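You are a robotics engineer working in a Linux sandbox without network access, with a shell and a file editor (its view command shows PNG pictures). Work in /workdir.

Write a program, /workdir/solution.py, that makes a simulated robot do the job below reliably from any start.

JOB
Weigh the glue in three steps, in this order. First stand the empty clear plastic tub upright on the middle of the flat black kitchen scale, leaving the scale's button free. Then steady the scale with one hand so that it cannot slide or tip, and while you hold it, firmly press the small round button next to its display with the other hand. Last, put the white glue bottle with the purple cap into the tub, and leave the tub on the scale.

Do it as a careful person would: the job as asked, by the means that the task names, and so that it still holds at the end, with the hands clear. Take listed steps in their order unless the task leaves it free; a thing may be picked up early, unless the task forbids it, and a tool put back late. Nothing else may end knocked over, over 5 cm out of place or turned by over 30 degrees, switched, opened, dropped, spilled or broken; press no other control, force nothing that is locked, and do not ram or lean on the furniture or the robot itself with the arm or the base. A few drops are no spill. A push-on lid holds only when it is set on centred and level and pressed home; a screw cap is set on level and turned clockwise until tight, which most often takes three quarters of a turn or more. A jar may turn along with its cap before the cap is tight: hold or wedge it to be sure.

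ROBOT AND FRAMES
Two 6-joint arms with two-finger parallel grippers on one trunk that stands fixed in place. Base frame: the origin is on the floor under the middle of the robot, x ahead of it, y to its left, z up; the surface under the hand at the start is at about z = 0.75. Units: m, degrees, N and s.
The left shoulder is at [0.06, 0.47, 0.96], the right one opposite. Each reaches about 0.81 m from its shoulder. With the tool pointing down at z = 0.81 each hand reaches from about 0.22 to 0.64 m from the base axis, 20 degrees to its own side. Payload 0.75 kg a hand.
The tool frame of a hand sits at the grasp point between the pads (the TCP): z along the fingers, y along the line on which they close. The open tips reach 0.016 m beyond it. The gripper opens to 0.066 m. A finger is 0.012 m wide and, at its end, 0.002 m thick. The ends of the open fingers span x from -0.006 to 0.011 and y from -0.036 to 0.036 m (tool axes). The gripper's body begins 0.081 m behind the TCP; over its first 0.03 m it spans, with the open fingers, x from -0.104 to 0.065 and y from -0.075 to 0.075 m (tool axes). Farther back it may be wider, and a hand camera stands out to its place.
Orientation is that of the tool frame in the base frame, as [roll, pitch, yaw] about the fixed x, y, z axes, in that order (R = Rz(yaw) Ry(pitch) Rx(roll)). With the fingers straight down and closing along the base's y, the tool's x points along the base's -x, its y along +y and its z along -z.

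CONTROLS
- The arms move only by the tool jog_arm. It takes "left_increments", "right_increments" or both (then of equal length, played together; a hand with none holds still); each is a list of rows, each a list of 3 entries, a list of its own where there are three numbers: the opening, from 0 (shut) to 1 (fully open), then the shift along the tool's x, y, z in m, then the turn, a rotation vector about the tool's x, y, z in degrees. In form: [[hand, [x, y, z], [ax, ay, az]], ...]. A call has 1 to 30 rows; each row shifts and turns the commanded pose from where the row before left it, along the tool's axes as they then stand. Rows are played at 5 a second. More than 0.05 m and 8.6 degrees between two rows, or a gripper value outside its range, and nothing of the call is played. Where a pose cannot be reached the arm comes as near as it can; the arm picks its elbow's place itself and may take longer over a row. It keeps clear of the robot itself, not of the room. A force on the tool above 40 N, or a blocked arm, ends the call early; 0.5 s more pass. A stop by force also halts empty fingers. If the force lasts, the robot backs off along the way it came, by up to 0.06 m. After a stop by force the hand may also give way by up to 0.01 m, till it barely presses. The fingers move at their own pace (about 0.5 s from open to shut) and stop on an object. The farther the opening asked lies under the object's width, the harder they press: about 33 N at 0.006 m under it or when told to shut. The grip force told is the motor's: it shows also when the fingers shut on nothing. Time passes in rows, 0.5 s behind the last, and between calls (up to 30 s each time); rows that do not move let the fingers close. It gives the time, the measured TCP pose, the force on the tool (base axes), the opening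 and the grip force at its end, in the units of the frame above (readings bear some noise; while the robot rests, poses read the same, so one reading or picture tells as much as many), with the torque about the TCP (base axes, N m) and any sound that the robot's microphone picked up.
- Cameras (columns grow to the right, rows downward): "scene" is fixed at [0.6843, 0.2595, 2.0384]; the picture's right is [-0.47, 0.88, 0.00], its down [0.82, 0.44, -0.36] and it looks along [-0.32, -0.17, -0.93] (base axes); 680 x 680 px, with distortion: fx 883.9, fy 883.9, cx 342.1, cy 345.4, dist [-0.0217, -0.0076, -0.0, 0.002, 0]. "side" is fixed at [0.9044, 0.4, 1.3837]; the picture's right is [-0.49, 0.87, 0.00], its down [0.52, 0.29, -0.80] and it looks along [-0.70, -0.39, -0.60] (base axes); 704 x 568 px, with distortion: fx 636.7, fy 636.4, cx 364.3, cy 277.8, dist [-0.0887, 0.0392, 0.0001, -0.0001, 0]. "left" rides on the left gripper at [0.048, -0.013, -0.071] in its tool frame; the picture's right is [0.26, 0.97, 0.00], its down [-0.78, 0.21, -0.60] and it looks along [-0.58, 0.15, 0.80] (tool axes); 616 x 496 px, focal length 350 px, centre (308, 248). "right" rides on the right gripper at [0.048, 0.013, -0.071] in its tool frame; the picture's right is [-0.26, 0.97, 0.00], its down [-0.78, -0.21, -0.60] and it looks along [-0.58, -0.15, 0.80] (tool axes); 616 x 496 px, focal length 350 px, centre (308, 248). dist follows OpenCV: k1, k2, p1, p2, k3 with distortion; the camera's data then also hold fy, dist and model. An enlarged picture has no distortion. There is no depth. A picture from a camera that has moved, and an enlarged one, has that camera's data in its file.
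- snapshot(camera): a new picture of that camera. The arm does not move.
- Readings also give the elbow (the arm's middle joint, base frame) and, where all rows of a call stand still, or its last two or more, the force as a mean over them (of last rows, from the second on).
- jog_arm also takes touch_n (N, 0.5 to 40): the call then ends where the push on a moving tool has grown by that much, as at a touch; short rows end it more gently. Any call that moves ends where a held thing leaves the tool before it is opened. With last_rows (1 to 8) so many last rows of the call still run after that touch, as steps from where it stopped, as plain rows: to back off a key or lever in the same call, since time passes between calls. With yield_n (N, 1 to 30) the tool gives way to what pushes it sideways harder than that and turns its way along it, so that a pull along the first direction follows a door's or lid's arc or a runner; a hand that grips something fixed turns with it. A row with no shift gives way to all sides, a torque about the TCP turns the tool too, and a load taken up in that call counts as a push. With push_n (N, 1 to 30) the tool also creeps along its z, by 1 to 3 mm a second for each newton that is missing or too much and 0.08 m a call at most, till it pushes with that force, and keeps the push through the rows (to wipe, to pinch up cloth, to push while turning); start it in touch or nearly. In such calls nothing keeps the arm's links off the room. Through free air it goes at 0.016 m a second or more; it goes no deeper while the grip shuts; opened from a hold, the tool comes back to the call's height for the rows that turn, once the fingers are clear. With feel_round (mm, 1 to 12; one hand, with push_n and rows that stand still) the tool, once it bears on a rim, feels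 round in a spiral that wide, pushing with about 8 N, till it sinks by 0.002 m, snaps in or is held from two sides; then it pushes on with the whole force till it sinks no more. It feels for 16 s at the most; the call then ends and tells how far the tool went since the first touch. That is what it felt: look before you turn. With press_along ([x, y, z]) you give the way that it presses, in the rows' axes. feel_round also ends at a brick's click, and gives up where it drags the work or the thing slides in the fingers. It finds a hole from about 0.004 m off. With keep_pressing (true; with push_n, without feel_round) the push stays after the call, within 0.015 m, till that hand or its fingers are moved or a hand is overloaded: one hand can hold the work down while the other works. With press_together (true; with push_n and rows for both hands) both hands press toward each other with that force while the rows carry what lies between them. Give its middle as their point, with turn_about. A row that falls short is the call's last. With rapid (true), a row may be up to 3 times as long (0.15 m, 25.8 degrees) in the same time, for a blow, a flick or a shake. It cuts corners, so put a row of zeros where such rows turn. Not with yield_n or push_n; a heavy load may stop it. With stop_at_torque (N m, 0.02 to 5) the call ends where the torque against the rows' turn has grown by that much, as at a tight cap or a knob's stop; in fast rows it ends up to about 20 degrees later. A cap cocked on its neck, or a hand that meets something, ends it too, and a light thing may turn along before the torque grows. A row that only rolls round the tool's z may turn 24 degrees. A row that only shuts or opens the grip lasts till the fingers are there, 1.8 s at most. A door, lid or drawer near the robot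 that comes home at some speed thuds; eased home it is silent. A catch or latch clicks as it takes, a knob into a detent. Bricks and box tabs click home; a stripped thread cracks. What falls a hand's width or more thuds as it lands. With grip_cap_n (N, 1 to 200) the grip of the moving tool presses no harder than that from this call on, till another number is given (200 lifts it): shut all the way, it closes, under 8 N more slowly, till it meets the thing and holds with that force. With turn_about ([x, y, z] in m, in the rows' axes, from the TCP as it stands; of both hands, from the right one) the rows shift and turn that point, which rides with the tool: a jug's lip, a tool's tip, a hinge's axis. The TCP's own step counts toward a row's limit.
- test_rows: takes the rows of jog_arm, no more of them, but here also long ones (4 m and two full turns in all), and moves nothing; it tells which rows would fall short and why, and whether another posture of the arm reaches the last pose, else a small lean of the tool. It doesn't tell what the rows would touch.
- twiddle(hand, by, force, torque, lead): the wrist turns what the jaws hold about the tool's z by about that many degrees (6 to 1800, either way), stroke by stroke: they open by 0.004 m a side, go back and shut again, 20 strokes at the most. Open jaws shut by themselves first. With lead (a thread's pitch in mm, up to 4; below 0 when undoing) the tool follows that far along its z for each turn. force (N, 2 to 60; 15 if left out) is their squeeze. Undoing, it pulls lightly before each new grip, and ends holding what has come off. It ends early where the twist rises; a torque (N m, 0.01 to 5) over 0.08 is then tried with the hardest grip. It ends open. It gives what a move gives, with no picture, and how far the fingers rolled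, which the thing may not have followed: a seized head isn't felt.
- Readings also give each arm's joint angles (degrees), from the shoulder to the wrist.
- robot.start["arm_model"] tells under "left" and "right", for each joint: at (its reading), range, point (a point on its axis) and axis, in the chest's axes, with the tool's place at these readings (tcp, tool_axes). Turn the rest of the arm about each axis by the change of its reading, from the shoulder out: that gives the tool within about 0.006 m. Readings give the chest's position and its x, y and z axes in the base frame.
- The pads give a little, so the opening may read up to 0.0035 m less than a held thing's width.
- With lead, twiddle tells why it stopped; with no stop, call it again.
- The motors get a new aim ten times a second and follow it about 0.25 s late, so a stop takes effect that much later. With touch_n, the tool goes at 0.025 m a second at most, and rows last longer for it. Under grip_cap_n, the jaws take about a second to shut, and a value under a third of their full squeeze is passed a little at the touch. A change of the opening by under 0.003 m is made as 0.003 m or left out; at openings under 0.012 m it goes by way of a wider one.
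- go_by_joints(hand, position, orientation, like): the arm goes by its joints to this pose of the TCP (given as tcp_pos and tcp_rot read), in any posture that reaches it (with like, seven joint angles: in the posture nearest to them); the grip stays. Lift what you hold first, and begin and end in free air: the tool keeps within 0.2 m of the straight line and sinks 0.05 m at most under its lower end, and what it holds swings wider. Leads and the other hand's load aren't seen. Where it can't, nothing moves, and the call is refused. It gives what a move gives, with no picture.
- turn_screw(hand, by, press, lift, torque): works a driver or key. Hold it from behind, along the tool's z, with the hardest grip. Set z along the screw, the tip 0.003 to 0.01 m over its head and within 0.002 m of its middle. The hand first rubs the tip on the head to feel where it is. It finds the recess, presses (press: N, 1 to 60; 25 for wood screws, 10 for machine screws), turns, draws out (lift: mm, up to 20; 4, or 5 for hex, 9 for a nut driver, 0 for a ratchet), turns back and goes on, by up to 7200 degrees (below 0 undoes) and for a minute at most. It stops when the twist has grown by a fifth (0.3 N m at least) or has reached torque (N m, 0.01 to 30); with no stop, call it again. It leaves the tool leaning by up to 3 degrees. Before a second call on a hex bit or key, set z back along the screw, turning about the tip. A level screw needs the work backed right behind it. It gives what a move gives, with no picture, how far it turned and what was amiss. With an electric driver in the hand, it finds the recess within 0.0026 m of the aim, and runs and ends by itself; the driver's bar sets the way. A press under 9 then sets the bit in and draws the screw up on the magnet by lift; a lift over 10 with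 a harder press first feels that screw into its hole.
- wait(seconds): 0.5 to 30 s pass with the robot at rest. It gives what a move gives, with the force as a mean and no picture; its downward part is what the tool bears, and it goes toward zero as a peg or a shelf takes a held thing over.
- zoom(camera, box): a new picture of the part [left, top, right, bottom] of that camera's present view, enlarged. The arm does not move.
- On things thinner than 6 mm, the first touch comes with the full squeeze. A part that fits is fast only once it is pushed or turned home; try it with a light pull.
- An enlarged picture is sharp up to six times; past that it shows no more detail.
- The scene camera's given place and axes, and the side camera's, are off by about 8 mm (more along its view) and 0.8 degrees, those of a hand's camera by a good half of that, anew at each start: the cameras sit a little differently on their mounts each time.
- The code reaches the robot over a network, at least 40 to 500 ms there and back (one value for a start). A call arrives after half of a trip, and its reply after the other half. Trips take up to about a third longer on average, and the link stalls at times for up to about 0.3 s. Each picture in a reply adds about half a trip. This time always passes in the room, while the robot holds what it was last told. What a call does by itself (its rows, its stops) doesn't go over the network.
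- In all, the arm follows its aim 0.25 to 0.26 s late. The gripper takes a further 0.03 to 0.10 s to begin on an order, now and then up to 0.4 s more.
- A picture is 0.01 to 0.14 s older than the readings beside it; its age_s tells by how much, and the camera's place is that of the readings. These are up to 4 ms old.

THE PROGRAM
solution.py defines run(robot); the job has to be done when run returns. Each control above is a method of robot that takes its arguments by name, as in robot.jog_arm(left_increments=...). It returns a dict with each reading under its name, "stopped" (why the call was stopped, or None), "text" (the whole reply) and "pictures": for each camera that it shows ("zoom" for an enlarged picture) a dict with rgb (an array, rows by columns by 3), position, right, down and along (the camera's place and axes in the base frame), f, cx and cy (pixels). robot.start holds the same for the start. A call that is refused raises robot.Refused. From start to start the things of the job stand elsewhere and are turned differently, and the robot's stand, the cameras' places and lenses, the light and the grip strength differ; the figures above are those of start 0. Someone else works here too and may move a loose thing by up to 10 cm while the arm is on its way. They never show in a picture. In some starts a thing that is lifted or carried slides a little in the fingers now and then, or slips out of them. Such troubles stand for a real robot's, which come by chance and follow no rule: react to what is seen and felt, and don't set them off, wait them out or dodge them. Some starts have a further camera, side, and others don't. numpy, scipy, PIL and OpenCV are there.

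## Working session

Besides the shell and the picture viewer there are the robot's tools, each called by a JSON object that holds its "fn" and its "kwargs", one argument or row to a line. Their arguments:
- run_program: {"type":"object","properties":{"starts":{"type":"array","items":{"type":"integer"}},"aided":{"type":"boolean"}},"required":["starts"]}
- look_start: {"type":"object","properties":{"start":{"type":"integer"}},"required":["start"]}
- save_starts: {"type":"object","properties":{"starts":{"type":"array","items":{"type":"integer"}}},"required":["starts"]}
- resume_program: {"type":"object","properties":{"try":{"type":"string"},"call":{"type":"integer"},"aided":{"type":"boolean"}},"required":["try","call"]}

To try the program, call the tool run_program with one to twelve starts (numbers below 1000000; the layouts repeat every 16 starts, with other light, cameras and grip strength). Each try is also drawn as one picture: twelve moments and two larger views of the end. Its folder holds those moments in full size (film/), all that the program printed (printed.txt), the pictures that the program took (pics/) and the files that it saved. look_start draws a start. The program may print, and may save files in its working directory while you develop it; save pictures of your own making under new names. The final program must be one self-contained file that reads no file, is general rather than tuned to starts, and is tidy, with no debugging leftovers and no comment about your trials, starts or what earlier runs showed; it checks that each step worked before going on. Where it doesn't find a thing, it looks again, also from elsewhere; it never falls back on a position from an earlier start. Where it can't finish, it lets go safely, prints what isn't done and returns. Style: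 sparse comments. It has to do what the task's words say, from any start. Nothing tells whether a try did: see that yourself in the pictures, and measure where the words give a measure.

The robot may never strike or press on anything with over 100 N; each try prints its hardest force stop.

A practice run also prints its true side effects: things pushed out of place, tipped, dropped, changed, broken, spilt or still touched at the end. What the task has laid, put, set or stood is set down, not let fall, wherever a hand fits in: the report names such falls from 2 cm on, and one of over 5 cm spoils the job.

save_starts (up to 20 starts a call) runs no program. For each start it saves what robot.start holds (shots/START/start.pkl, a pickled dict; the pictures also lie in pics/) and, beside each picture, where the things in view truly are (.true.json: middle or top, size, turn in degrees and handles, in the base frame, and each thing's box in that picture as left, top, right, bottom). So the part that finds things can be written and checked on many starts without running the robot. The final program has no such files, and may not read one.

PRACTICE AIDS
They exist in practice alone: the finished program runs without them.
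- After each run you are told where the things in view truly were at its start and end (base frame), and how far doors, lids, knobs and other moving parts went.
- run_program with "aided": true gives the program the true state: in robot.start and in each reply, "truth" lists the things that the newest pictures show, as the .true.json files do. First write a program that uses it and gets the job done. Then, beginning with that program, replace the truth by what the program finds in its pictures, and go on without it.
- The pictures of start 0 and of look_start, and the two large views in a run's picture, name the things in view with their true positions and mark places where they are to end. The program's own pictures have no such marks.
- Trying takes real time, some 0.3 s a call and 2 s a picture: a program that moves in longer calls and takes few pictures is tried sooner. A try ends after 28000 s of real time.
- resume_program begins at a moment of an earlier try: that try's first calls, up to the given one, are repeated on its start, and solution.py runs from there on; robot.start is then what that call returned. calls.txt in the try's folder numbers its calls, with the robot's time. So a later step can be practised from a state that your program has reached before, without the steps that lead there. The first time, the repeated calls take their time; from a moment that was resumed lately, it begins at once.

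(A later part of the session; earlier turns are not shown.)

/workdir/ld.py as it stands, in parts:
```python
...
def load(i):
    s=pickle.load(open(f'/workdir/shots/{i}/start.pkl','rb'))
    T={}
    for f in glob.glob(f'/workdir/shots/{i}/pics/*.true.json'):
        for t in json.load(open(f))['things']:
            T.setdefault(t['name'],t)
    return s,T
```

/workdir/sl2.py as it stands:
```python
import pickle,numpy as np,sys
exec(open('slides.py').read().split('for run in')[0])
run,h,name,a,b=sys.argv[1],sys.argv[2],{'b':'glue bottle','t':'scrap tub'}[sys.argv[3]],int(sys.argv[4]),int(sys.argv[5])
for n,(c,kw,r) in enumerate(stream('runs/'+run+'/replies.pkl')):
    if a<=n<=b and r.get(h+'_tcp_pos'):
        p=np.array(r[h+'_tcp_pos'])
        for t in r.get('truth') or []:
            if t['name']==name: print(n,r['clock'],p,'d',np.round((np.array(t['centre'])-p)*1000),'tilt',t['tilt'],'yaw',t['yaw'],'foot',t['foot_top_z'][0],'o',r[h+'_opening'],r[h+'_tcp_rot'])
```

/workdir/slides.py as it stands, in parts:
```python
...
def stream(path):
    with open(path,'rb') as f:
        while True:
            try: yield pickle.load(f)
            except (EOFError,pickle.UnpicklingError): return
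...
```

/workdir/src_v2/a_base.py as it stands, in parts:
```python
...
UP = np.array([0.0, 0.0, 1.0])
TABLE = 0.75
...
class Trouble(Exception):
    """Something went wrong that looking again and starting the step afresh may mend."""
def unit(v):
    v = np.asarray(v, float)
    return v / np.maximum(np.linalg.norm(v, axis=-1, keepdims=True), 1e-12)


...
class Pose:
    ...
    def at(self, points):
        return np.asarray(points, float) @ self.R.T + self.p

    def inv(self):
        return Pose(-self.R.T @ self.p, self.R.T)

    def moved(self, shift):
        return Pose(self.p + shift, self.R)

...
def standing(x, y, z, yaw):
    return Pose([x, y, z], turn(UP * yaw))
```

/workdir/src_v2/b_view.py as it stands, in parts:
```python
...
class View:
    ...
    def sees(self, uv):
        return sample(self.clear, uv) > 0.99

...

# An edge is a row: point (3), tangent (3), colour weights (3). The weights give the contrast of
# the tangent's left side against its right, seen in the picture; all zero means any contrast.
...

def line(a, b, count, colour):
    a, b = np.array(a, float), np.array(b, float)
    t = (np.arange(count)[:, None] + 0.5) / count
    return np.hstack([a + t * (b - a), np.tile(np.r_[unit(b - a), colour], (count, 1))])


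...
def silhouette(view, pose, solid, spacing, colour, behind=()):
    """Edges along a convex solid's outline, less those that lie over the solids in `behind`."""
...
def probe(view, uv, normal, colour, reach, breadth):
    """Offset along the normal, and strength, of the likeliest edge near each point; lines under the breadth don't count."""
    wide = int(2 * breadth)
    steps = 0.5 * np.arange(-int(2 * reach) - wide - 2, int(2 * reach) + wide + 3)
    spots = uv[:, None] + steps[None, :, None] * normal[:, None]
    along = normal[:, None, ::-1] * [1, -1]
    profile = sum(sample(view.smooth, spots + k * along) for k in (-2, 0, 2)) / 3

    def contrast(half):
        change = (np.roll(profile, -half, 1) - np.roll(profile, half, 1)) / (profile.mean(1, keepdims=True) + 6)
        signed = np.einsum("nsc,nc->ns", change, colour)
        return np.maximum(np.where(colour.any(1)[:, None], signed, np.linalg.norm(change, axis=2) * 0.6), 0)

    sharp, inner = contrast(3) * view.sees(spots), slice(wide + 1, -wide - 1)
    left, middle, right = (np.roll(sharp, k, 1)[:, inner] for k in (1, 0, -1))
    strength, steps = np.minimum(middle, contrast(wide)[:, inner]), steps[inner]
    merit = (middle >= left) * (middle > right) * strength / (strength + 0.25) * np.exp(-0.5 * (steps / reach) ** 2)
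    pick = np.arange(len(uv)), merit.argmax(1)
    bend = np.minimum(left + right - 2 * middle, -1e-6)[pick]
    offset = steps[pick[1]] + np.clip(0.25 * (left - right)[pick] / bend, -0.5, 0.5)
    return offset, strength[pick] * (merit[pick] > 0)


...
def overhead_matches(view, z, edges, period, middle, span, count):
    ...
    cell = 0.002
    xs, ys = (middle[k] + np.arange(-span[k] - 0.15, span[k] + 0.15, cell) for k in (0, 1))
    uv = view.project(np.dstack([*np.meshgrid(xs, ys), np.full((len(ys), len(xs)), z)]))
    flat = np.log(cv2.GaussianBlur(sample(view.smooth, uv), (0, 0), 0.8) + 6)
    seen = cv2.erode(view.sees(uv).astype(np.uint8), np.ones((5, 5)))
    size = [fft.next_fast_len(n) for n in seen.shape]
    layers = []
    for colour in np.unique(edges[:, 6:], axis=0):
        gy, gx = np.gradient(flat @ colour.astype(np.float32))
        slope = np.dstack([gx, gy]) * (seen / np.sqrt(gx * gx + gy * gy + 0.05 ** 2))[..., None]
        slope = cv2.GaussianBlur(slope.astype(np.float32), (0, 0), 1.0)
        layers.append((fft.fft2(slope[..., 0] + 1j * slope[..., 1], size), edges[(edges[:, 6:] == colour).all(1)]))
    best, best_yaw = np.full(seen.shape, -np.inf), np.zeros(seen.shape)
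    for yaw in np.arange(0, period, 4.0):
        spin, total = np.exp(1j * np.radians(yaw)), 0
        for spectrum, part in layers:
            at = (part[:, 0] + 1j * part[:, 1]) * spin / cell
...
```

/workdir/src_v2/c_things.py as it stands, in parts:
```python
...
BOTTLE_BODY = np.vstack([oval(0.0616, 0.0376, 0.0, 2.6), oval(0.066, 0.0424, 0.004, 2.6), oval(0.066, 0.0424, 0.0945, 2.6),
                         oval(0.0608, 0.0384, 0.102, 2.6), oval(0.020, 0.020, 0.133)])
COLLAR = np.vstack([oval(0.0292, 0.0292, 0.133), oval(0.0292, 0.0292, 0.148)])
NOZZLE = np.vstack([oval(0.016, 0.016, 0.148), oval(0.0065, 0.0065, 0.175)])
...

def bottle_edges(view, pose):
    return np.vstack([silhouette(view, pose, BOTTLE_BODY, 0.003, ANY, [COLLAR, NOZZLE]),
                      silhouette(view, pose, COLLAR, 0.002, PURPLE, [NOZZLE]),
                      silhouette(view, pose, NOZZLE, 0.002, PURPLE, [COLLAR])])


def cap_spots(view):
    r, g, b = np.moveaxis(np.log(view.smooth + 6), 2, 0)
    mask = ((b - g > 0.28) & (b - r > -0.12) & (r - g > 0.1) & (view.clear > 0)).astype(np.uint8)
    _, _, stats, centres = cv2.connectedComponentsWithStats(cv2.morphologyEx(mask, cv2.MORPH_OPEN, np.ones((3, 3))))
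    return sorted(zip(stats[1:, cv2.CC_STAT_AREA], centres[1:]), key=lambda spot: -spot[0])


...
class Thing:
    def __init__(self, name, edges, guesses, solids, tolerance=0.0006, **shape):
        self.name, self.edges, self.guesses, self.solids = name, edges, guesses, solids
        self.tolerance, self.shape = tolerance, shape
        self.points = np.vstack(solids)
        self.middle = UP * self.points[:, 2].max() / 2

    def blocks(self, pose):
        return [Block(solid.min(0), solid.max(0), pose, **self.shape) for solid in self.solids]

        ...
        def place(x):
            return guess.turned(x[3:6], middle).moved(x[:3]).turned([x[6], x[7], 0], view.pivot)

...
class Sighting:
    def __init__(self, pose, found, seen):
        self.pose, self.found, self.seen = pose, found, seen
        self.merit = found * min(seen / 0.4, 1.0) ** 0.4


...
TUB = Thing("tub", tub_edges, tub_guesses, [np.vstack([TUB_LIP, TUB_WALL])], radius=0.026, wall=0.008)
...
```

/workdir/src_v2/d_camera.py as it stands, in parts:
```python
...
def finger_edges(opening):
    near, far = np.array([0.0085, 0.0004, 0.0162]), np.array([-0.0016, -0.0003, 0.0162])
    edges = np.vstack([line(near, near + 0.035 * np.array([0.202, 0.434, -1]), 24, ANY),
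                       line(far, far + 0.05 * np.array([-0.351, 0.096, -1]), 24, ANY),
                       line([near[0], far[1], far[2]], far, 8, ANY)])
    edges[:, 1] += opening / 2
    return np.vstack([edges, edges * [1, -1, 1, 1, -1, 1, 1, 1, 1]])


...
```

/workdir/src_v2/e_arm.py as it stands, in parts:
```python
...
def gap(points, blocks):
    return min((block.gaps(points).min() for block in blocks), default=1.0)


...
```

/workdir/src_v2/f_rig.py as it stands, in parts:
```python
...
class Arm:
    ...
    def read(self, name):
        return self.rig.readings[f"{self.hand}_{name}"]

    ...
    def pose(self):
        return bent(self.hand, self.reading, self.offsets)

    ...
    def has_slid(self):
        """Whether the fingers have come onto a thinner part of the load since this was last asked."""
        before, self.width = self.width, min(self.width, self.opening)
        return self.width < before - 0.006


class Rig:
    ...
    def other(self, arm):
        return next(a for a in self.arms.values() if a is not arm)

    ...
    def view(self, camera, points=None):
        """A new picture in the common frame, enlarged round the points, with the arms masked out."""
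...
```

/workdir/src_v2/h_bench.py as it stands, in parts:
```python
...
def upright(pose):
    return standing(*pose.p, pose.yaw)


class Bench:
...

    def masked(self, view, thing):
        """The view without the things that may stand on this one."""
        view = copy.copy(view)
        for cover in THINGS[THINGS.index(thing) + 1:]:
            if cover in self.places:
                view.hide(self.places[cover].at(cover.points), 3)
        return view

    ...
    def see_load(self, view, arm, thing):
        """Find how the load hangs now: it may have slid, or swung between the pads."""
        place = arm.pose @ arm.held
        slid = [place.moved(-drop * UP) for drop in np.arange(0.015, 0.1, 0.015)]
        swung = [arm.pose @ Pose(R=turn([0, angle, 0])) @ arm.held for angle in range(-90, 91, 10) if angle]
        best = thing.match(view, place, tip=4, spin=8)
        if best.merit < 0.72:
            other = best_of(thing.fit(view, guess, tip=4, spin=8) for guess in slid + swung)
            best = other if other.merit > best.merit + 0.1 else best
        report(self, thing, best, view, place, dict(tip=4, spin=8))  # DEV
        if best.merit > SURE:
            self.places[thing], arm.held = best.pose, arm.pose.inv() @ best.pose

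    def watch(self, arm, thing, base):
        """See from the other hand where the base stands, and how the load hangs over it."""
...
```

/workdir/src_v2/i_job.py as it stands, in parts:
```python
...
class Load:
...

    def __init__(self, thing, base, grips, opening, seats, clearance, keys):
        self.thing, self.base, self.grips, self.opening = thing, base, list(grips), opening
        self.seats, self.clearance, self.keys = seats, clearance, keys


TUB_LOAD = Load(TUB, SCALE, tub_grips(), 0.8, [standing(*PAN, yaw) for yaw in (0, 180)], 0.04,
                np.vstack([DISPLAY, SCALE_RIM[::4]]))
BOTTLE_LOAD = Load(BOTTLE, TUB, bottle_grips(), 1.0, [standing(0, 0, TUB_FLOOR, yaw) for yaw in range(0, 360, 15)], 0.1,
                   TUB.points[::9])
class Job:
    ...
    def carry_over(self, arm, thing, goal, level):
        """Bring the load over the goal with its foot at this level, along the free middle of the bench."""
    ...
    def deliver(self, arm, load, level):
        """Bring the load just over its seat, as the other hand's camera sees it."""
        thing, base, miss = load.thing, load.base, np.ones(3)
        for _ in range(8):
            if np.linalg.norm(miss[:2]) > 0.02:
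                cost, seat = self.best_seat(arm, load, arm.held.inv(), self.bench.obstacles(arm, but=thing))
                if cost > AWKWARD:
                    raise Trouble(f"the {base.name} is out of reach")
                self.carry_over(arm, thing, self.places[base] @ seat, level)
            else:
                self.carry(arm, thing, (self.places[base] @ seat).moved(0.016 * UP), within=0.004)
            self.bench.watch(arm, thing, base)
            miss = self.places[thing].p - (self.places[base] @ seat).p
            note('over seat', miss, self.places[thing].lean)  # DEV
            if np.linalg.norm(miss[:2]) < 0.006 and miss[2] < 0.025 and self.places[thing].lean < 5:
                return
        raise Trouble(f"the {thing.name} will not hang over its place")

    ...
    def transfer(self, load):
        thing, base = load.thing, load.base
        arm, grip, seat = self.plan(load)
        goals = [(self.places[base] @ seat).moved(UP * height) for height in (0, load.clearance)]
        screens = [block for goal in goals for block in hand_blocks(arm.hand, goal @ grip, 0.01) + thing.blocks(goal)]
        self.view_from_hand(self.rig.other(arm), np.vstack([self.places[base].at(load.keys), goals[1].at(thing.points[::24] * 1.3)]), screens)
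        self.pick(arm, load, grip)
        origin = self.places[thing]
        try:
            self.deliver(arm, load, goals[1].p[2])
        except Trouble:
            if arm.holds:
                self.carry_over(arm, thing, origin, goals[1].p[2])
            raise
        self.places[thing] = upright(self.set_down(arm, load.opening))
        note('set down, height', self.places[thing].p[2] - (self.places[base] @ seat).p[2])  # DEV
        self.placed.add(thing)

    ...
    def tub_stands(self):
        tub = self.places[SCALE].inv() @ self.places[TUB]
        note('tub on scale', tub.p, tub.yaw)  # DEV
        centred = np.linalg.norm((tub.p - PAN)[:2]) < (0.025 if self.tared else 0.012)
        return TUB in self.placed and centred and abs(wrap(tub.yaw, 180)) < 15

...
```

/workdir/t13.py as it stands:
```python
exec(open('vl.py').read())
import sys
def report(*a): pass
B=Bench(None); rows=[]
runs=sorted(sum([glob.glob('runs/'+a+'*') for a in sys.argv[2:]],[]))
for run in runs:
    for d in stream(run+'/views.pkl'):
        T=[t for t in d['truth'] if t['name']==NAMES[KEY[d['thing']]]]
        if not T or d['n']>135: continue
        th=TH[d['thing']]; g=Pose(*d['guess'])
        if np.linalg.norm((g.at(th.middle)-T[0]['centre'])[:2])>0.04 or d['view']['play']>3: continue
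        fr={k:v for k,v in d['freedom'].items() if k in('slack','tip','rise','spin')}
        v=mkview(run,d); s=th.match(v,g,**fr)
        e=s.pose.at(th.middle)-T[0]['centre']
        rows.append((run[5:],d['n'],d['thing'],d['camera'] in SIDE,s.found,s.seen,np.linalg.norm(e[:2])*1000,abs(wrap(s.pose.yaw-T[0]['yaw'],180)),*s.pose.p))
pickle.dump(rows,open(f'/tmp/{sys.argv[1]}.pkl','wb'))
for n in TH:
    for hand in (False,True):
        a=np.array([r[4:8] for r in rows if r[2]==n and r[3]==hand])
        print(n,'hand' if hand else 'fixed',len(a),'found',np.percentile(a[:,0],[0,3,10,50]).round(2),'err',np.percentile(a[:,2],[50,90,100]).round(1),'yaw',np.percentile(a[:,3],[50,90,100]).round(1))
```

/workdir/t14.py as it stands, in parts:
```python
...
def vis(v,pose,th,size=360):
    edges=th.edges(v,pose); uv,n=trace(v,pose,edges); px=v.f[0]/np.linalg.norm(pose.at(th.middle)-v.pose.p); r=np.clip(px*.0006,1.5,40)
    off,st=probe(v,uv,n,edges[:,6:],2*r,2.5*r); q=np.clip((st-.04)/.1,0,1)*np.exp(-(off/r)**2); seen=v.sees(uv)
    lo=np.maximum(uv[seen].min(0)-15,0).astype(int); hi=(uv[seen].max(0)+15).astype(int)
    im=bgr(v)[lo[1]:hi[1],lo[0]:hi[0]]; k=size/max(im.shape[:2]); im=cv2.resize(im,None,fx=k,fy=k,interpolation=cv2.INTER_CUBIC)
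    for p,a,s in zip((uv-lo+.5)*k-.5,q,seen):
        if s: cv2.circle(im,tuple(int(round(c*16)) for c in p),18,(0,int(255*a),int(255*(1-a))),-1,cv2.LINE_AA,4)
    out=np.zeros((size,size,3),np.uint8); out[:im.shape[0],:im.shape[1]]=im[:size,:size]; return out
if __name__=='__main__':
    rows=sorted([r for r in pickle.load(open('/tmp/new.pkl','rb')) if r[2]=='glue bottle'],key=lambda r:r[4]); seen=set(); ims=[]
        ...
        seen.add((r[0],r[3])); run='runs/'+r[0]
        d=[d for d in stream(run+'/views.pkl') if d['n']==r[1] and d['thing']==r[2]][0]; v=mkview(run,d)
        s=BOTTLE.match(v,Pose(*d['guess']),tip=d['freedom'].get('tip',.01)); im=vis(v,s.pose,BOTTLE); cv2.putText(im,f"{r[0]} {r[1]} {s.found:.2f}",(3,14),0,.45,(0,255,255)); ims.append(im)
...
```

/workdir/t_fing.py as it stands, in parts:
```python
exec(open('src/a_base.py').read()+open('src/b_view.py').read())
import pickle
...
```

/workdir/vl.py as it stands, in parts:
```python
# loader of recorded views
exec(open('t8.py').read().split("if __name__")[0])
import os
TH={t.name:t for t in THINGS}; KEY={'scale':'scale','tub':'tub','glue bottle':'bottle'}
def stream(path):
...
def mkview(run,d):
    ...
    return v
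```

View /tmp/m.png

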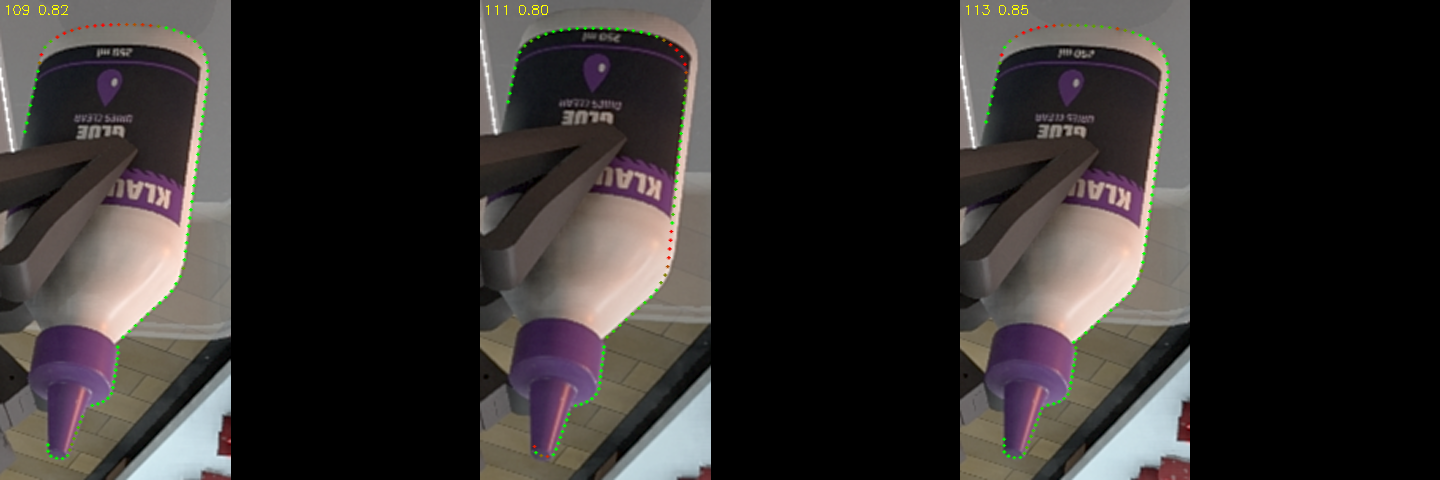

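```bash
cd /workdir && python t13.py old 014 016 | grep bottle; python - <<'E'
p='src/b_view.py'; s=open(p).read()
old=s[s.index('# An edge is a row'):s.index('def line(')]
new='''# An edge is a row: point (3), tangent (3), contrast (4). The contrast gives the colour weights of the
# tangent's left side against its right, as seen in the picture, and how much any other contrast may count.
LIGHT, PALE, ANY = (0.33, 0.33, 0.33, 0), (0.33, 0.33, 0.33, 0.13), (0, 0, 0, 9)
BLUE, GREY, PURPLE = (-0.3, 0, 1, 0), (-1.3, 0, 1.3, 0), (0, -1, 1, 0)


'''
s=s.replace(old,new)
s=s.replace('''        signed = np.einsum("nsc,nc->ns", change, colour)
        return np.maximum(np.where(colour.any(1)[:, None], signed, np.linalg.norm(change, axis=2) * 0.6), 0)
''','''        return np.einsum("nsc,nc->ns", change, colour[:, :3]), np.linalg.norm(change, axis=2) * 0.6
''')
s=s.replace('''    sharp, inner = contrast(3) * view.sees(spots), slice(wide + 1, -wide - 1)
    left, middle, right = (np.roll(sharp, k, 1)[:, inner] for k in (1, 0, -1))
    strength, steps = np.minimum(middle, contrast(wide)[:, inner]), steps[inner]
''','''XXX''') if False else s
open(p,'w').write(s)
E
sed -n '/^def probe/,/^def align/p' src/b_view.py | head -30
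```

```text
glue bottle fixed 48 found [0.7  0.76 0.8  0.87] err [ 4.  11.7 33.9] yaw [0.7 1.6 3.1]
glue bottle hand 67 found [0.58 0.58 0.68 0.82] err [ 2.8  8.  11.9] yaw [ 0.8  4.7 15.5]
def probe(view, uv, normal, colour, reach, breadth):
    """Offset along the normal, and strength, of the likeliest edge near each point; lines under the breadth don't count."""
    wide = int(2 * breadth)
    steps = 0.5 * np.arange(-int(2 * reach) - wide - 2, int(2 * reach) + wide + 3)
    spots = uv[:, None] + steps[None, :, None] * normal[:, None]
    along = normal[:, None, ::-1] * [1, -1]
    profile = sum(sample(view.smooth, spots + k * along) for k in (-2, 0, 2)) / 3

    def contrast(half):
        change = (np.roll(profile, -half, 1) - np.roll(profile, half, 1)) / (profile.mean(1, keepdims=True) + 6)
        return np.einsum("nsc,nc->ns", change, colour[:, :3]), np.linalg.norm(change, axis=2) * 0.6

    sharp, inner = contrast(3) * view.sees(spots), slice(wide + 1, -wide - 1)
    left, middle, right = (np.roll(sharp, k, 1)[:, inner] for k in (1, 0, -1))
    strength, steps = np.minimum(middle, contrast(wide)[:, inner]), steps[inner]
    merit = (middle >= left) * (middle > right) * strength / (strength + 0.25) * np.exp(-0.5 * (steps / reach) ** 2)
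    pick = np.arange(len(uv)), merit.argmax(1)
    bend = np.minimum(left + right - 2 * middle, -1e-6)[pick]
    offset = steps[pick[1]] + np.clip(0.25 * (left - right)[pick] / bend, -0.5, 0.5)
    return offset, strength[pick] * (merit[pick] > 0)


def align(view, model, place, spread, reaches):
```

```bash
cd /workdir && python - <<'E'
p='src/b_view.py'; s=open(p).read()
s=s.replace('''        return np.einsum("nsc,nc->ns", change, colour[:, :3]), np.linalg.norm(change, axis=2) * 0.6
''','''        size, limit = np.linalg.norm(change, axis=2) * 0.6 + 1e-6, colour[:, 3:]
        return np.maximum(np.einsum("nsc,nc->ns", change, colour[:, :3]), size * limit / (size + limit))
''').replace("(0.33, 0.33, 0.33, 0.13)","(0.33, 0.33, 0.33, 0.18)")
s=s.replace("flat @ colour.astype(np.float32)","flat @ colour[:3].astype(np.float32)")
open(p,'w').write(s)
p='src/c_things.py'; s=open(p).read()
s=s.replace("BOTTLE_BODY, 0.003, ANY,","BOTTLE_BODY, 0.003, PALE,"); open(p,'w').write(s)
p='src/d_camera.py'; s=open(p).read()
s=s.replace("[1, -1, 1, 1, -1, 1, 1, 1, 1]","[1, -1, 1, 1, -1, 1, 1, 1, 1, 1]"); open(p,'w').write(s)
E
python t13.py new 014 016 | grep bottle; python - <<'E'
import pickle
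o=pickle.load(open('/tmp/old.pkl','rb')); n=pickle.load(open('/tmp/new.pkl','rb'))
for a,b in zip(o,n):
    if 'bot' in a[2] and a[3] and (b[4]<.68 or max(a[6],b[6])>7): print(a[0],a[1],'found %.2f %.2f seen %.2f err %.0f %.0f'%(a[4],b[4],b[5],a[6],b[6]))
E
```

```text
glue bottle fixed 48 found [0.7  0.75 0.8  0.86] err [ 3.9 10.8 34.6] yaw [0.8 1.5 3.5]
glue bottle hand 67 found [0.46 0.5  0.57 0.78] err [ 2.9  8.5 22.9] yaw [1.  6.  9.9]
014_start10 98 found 0.73 0.63 seen 0.45 err 2 1
014_start10 100 found 0.65 0.65 seen 0.34 err 7 2
014_start10 108 found 0.80 0.78 seen 0.63 err 9 9
014_start10 110 found 0.78 0.76 seen 0.64 err 10 10
014_start5 120 found 0.64 0.50 seen 0.56 err 3 21
014_start5 122 found 0.75 0.50 seen 0.53 err 4 22
014_start5 124 found 0.88 0.61 seen 0.40 err 4 23
016_start0 97 found 0.65 0.59 seen 0.55 err 0 1
016_start0 104 found 0.75 0.68 seen 0.50 err 1 1
016_start1 98 found 0.69 0.54 seen 0.53 err 2 2
016_start1 111 found 0.80 0.78 seen 0.59 err 8 5
016_start1 116 found 0.81 0.77 seen 0.60 err 8 6
016_start14 104 found 0.88 0.84 seen 0.57 err 8 8
016_start14 107 found 0.70 0.69 seen 0.58 err 12 12
016_start14 110 found 0.79 0.78 seen 0.58 err 8 8
016_start14 113 found 0.84 0.81 seen 0.59 err 8 8
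016_start15 108 found 0.70 0.67 seen 0.48 err 9 9
016_start3 98 found 0.62 0.49 seen 0.51 err 3 3
016_start3 122 found 0.58 0.46 seen 0.53 err 2 2
016_start3 132 found 0.81 0.74 seen 0.19 err 8 7
016_start4 98 found 0.58 0.54 seen 0.52 err 2 2
016_start4 104 found 0.75 0.70 seen 0.68 err 10 4
016_start6 99 found 0.69 0.62 seen 0.44 err 1 1
016_start7 100 found 0.58 0.53 seen 0.55 err 2 2
```

```bash
cd /workdir && cp src_v2/{b_view,c_things,d_camera}.py src/ && cat > t16.py <<'E'
exec(open('t14.py').read().split("if __name__")[0])
ims=[]
for arg in sys.argv[2:]:
  run,ns=arg.split(':'); run='runs/'+run
  for d in stream(run+'/views.pkl'):
    if str(d['n']) in ns.split(',') and sys.argv[1] in d['thing']:
        v=mkview(run,d); im=vis(v,Pose(*d['got'][:2]),TH[d['thing']],380); cv2.putText(im,f"{run[5:]} {d['n']} {d['got'][2]:.2f}",(3,14),0,.45,(0,255,255)); ims.append(im)
ims+=[0*ims[0]]*(-len(ims)%4)
cv2.imwrite('/tmp/m.png',np.vstack([np.hstack(ims[k:k+4]) for k in range(0,len(ims),4)]))
E
python t16.py bottle 016_start3:122 016_start4:98 016_start7:100 016_start14:107
```

```text
(no output)
```

View /tmp/m.png

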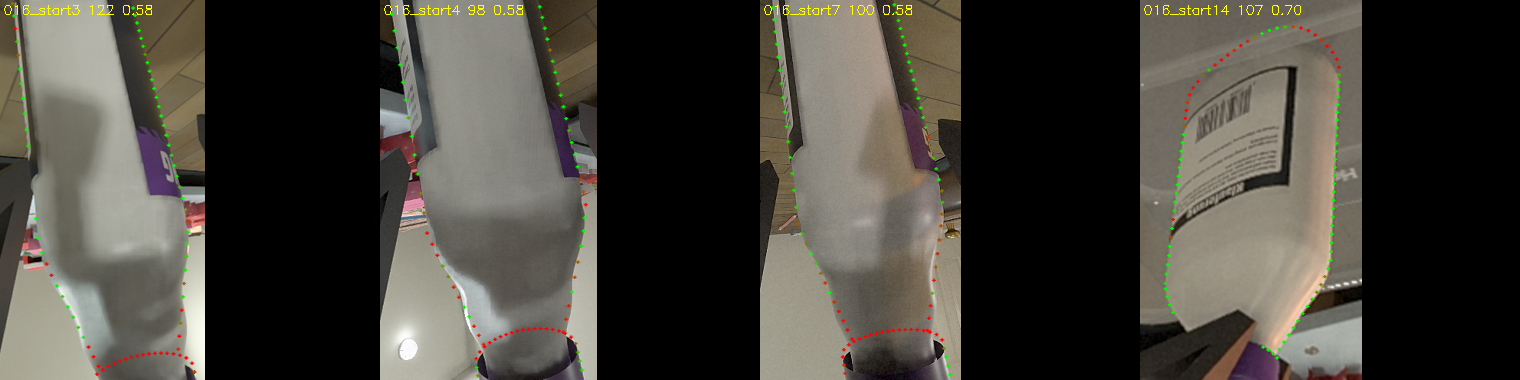

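```bash
cd /workdir && python - <<'E'
p='src/c_things.py'; s=open(p).read()
old=s[s.index('def bottle_edges'):s.index('def cap_spots')]
new='''def bottle_edges(view, pose):
    in_front = [BOTTLE_BODY] if pose.inv().at(view.pose.p)[2] < COLLAR[0, 2] else []
    return np.vstack([silhouette(view, pose, BOTTLE_BODY, 0.003, ANY, [COLLAR, NOZZLE]),
                      silhouette(view, pose, COLLAR, 0.002, PURPLE, [NOZZLE, *in_front]),
                      silhouette(view, pose, NOZZLE, 0.002, PURPLE, [COLLAR, *in_front])])


'''
s=s.replace(old,new); open(p,'w').write(s)
p='src/i_job.py'; s=open(p).read()
s=s.replace('''    def __init__(self, thing, base, grips, opening, seats, clearance, keys):''','''    def __init__(self, thing, base, grips, opening, seats, leeway, clearance, keys):''')
s=s.replace("self.seats, self.clearance, self.keys = seats, clearance, keys","self.seats, self.leeway, self.clearance, self.keys = seats, leeway, clearance, keys")
s=s.replace("for yaw in (0, 180)], 0.04,","for yaw in (0, 180)], 0.005, 0.04,").replace("range(0, 360, 15)], 0.1,","range(0, 360, 15)], 0.011, 0.1,")
s=s.replace('''        for _ in range(8):
            if np.linalg.norm(miss[:2]) > 0.02:''','''        for leeway in np.linspace(1, 2, 8) * load.leeway:
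            if np.linalg.norm(miss[:2]) > 0.025:''').replace("if np.linalg.norm(miss[:2]) < 0.006 and miss[2] < 0.025 and self.places[thing].lean < 5:","if np.linalg.norm(miss[:2]) < leeway and miss[2] < 0.03 and self.places[thing].lean < 5:")
open(p,'w').write(s)
E
python t13.py new 014 016 | grep bottle; python tr.py 016_start3 97 142 -a | cut -c1-110; python sl2.py 016_start1 left t 38 48 | cut -c1-110
```

```text
glue bottle fixed 48 found [0.7  0.76 0.8  0.87] err [ 4.  11.7 33.9] yaw [0.7 1.6 3.1]
glue bottle hand 67 found [0.69 0.7  0.73 0.83] err [ 2.8  8.3 11.9] yaw [ 1.   4.8 15.5]
  #97  r4 t 141.8 [.4505 -.3404 .825] F[-9.8 -3.2 5.0] o0.0659
 98 right bot [.445 -.346 .837] yaw 32 lean .6 f0.62 s0.51 err [2 2 0] yaw -4 tt0
  #99  r2 t 143.6 [.452 -.3415 .828] F[11.6 -.1 -8.5] o0.0659
  #100  r2 t 144.9 [.4511 -.3413 .8285] F[4.7 .5 -1.4] o0.0412
  #101  r5 t 147.0 [.4439 -.343 .9282] F[-6.0 .0 -2.4] o0.029 STOP in row 5 (right hand): the held thing left 
  #102  r1 t 147.9 [.4425 -.3444 .9422] F[1.6 1.8 -12.8] o0.029
TROUBLE the bot slid in the fingers
  #103  l12 t 151.1 [.2959 .6067 1.0722] F[-9.7 -6.2 -9.7] o0.0657
  #104  r10 push_n=3 t 153.8 [.4415 -.3441 .9327] F[1.6 .1 4.4] o0.029
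  #105  r10 push_n=3 t 156.5 [.4418 -.3447 .9211] F[1.2 -.9 4.2] o0.029
  #106  r10 push_n=3 t 159.2 [.4418 -.3444 .9129] F[.9 -.2 3.9] o0.029
  #107  r10 push_n=3 t 161.8 [.4426 -.3446 .9002] F[1.4 -1.1 5.1] o0.029
  #108  r10 push_n=3 t 164.5 [.4437 -.344 .8957] F[-.2 -1.8 3.9] o0.029
  #109  r2 t 165.8 [.4435 -.3445 .895] F[3.1 -1.8 4.1] o0.0659
  #110  r3 t 167.1 [.4144 -.3684 .9453] F[12.3 2.6 -4.3] o0.0659
  #111  r13 t 170.5 [.2992 -.5992 1.0794] F[-7.9 5.7 -8.5] o0.0659
tub on scale [-.0017 .0216 .018] -179.2361
bottle in tub [-.304 -.157 -.018] .0034
plan 4.5288 right [.0 .0 .078] [45.5 40.0 .0] [-15.7 40.0 -.0]
  #116  l13 t 177.9 [.2808 .1739 1.0925] F[-6.3 10.5 -7.2] o0.0657
  #117  r11 t 181.0 [.4012 -.4035 .9048] F[1.2 -1.4 5.7] o0.0659
 118 right bot [.444 -.346 .835] yaw 38 lean .8 f0.85 s0.87 err [0 3 -2] yaw -0 tt0
  #119  r4 t 183.2 [.4278 -.3607 .8588] F[-10.0 1.8 4.9] o0.0659
 120 right bot [.444 -.347 .837] yaw 38 lean 1.3 f0.86 s0.85 err [0 2 0] yaw -0 tt0
  #121  r4 t 185.2 [.448 -.3421 .826] F[-10.0 -3.2 5.3] o0.0659
 122 right bot [.444 -.347 .836] yaw 36 lean 1.0 f0.58 s0.52 err [0 2 -1] yaw -2 tt0
  #123  r1 t 186.7 [.4514 -.3432 .8258] F[12.4 .3 -8.4] o0.0659
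  #124  r2 t 187.9 [.451 -.3432 .8263] F[11.6 1.8 -2.1] o0.0414
  #125  r5 t 189.6 [.4421 -.3468 .9439] F[1.5 1.2 -11.8] o0.0414
  #126  r10 t 192.4 [.3762 -.1813 .9433] F[-6.2 -10.8 -2.4] o0.0414
  #127  r9 t 194.9 [.426 -.0197 .9353] F[-11.8 -23.7 -4.9] o0.0409
 128 left tub [.423 -.015 .804] yaw 66 lean .8 f0.96 s0.80 err [3 -3 1] yaw -1 tt0
 128 left bot [.414 -.009 .957] yaw -20 lean .9 f0.88 s0.29 err [-5 2 13] yaw -4 tt1
over seat [-.0052 .009 .0979] .8515
  #129  r4 t 196.8 [.4343 -.0292 .8517] F[4.9 10.8 9.2] o0.0409
  #130  r1 t 197.7 [.4342 -.0306 .8512] F[11.8 22.0 .1] o0.0407
  #131  r1 t 198.5 [.4314 -.0313 .8513] F[12.8 22.9 -1.4] o0.0407
 132 left tub [.423 -.015 .804] yaw 66 lean .8 f0.97 s0.69 err [3 -3 1] yaw -1 tt0
 132 left bot [.422 -.03 .872] yaw -18 lean 2.5 f0.81 s0.19 err [-3 -7 12] yaw 2 tt1
over seat [.0007 -.0014 .0131] .2593
  #133  r10 push_n=3 t 202.0 [.4305 -.0313 .8513] F[7.9 11.1 6.9] o0.0407
  #134  r2 t 203.3 [.4258 -.0311 .8473] F[2.6 3.3 3.0] o0.0658
  #135  r3 t 204.6 [.3882 -.0188 .8827] F[1.1 -.5 -8.5] o0.0658
set down height .013
  #136  l12 t 207.9 [.2996 .6054 1.0722] F[-9.6 -5.0 -9.8] o0.0657
  #137  r3 t 209.2 [.3583 -.0051 .9229] F[1.0 .8 -8.2] o0.0658
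  #138  r18 t 213.8 [.2998 -.6007 1.0738] F[-8.5 6.4 -8.7] o0.0658
tub on scale [-.0016 .0214 .018] -179.1989
bottle in tub [-.0103 -.0097 .003] .0016
38 57.0 [0.333  0.3225 0.809 ] d [ 64. -66. -23.] tilt 0 yaw -43.0 foot 0.75 o 0.0031 [-170.4, -1.5, -130.0]
39 58.4 [0.3298 0.3196 0.8621] d [ 65. -62. -27.] tilt 3 yaw -43.0 foot 0.794 o 0.0031 [-171.8, -2.7, -130.6]
40 60.5 [0.3176 0.1912 0.8614] d [ 51. -70. -45.] tilt 9 yaw -53.0 foot 0.766 o 0.0045 [-172.7, -2.6, -141.6]
41 62.8 [0.4109 0.0609 0.8597] d [ 37. -79. -45.] tilt 8 yaw -63.0 foot 0.766 o 0.0045 [-171.8, -3.2, -152.6]
43 64.7 [0.4135 0.064  0.8455] d [ 35. -86. -33.] tilt 1 yaw -64.0 foot 0.775 o 0.0045 [-164.6, -4.3, -153.2]
44 65.6 [0.4149 0.0644 0.8518] d [ 35. -86. -31.] tilt 2 yaw -64.0 foot 0.783 o 0.0045 [-162.8, -4.1, -152.9]
46 68.8 [0.4164 0.0637 0.8359] d [ 35. -89. -29.] tilt 3 yaw -64.0 foot 0.767 o 0.0045 [-161.5, -3.6, -153.0]
47 71.5 [0.4161 0.0636 0.8355] d [ 35. -89. -28.] tilt 3 yaw -65.0 foot 0.767 o 0.0045 [-161.5, -3.7, -153.2]
48 72.9 [0.4143 0.0656 0.8296] d [ 37. -91. -27.] tilt 0 yaw -65.0 foot 0.768 o 0.0524 [-162.4, -4.1, -152.9]
```

```bash
cd /workdir && python - <<'E'
p='src/h_bench.py'; s=open(p).read()
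s=s.replace('''            self.places[thing], arm.held = best.pose, arm.pose.inv() @ best.pose
''','''            ray = unit(best.pose.at(thing.middle) - view.pose.p)
            deeper = (place.at(thing.middle) - best.pose.at(thing.middle)) @ ray
            self.places[thing] = best.pose.moved(ray * np.clip(deeper, -0.015, 0.015) * (1 - best.seen))
            arm.held = arm.pose.inv() @ self.places[thing]
''').replace('''        """Find how the load hangs now: it may have slid, or swung between the pads."""''','''        """Find how the load hangs now: it may have slid or swung. The less of it shows, the less its distance is trusted."""''')
open(p,'w').write(s)
p='src/i_job.py'; s=open(p).read()
s=s.replace("for yaw in (0, 180)], 0.005, 0.04,","for yaw in (0, 180)], 0.005, 0.06,")
s=s.replace(".moved(0.016 * UP), within=0.004)",".moved(0.024 * UP), within=0.004)").replace("and miss[2] < 0.03 and","and miss[2] < 0.036 and")
s=s.replace('''            self.bench.watch(arm, thing, base)
''','''            self.bench.watch(arm, thing, base)
            if base is TUB and not self.tub_stands():
                raise Trouble("the tub was moved")
''')
old=s[s.index('        origin = self.places[thing]\n'):s.index('        self.places[thing] = upright(self.set_down')]
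new='''        origin = self.places[thing]
        try:
            self.deliver(arm, load, goals[1].p[2])
        except Trouble:
            if arm.holds and np.linalg.norm(((arm.pose @ arm.held).at(grip.p) - origin.at(grip.p))[:2]) > 0.025:
                self.carry_over(arm, thing, self.bench.free_spot(thing, origin), goals[1].p[2] + 0.06 * arm.has_slid())
            raise
'''
s=s.replace(old,new)
open(p,'w').write(s)
p='src/h_bench.py'; s=open(p).read()
s=s.replace('''    def masked(self''','''    def free_spot(self, thing, near):
        """The nearest place on the table where the thing can stand clear of the others."""
        others = [block for other, pose in self.places.items() if other is not thing for block in other.blocks(pose)]
        spots = [standing(np.clip(near.p[0], 0.28, 0.45), near.p[1] + shift, TABLE, near.yaw)
                 for shift in sorted(np.arange(-0.24, 0.25, 0.03), key=abs)]
        return max(spots, key=lambda spot: min(gap(spot.at(thing.points), others), 0.04))

    def masked(self''')
open(p,'w').write(s)
E
sed -n '/    def transfer/,/# ---- the button/p' src/i_job.py
```

```text
    def transfer(self, load):
        thing, base = load.thing, load.base
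        arm, grip, seat = self.plan(load)
        goals = [(self.places[base] @ seat).moved(UP * height) for height in (0, load.clearance)]
        screens = [block for goal in goals for block in hand_blocks(arm.hand, goal @ grip, 0.01) + thing.blocks(goal)]
        self.view_from_hand(self.rig.other(arm), np.vstack([self.places[base].at(load.keys), goals[1].at(thing.points[::24] * 1.3)]), screens)
        self.pick(arm, load, grip)
        origin = self.places[thing]
        try:
            self.deliver(arm, load, goals[1].p[2])
        except Trouble:
            if arm.holds and np.linalg.norm(((arm.pose @ arm.held).at(grip.p) - origin.at(grip.p))[:2]) > 0.025:
                self.carry_over(arm, thing, self.bench.free_spot(thing, origin), goals[1].p[2] + 0.06 * arm.has_slid())
            raise
        self.places[thing] = upright(self.set_down(arm, load.opening))
        note('set down, height', self.places[thing].p[2] - (self.places[base] @ seat).p[2])  # DEV
        self.placed.add(thing)

    # ---- the button
```

```bash
cd /workdir && ls && cat build.sh && wc -l src/*.py
```

```text
__pycache__
build.sh
core0.py
devlog.py
exp1.py
exp2.py
exp3.py
exp4.py
exp_slide.py
fing.pkl
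geo.py
k1.pkl
k1.py
k2.pkl
k2.py
k3.py
k4.py
k5.py
k6.py
k7.py
k8.py
ld.py
lib.py
m0.png
m1.png
m2.png
mont.py
pics
plot.py
runs
shape.pkl
shots
sl2.py
slides.py
solution.py
src
src_v1
src_v2
start0
t1.py
t10.py
t11.py
t12.py
t13.py
t14.py
t15.py
t16.py
t2.py
t3.py
t4.py
t5.py
t6.py
t7.py
t8.py
t9.py
t_fing.py
t_fing2.py
tr.py
vl.py
#!/bin/bash
# build.sh exp.py  -> solution.py = src + devlog + exp
cd /workdir; cat src/[a-z]_*.py devlog.py "$@" > solution.py; python -m py_compile solution.py && echo built
   79 src/a_base.py
  197 src/b_view.py
  136 src/c_things.py
   56 src/d_camera.py
  158 src/e_arm.py
  146 src/f_rig.py
  126 src/g_plan.py
  131 src/h_bench.py
  292 src/i_job.py
 1321 total
```

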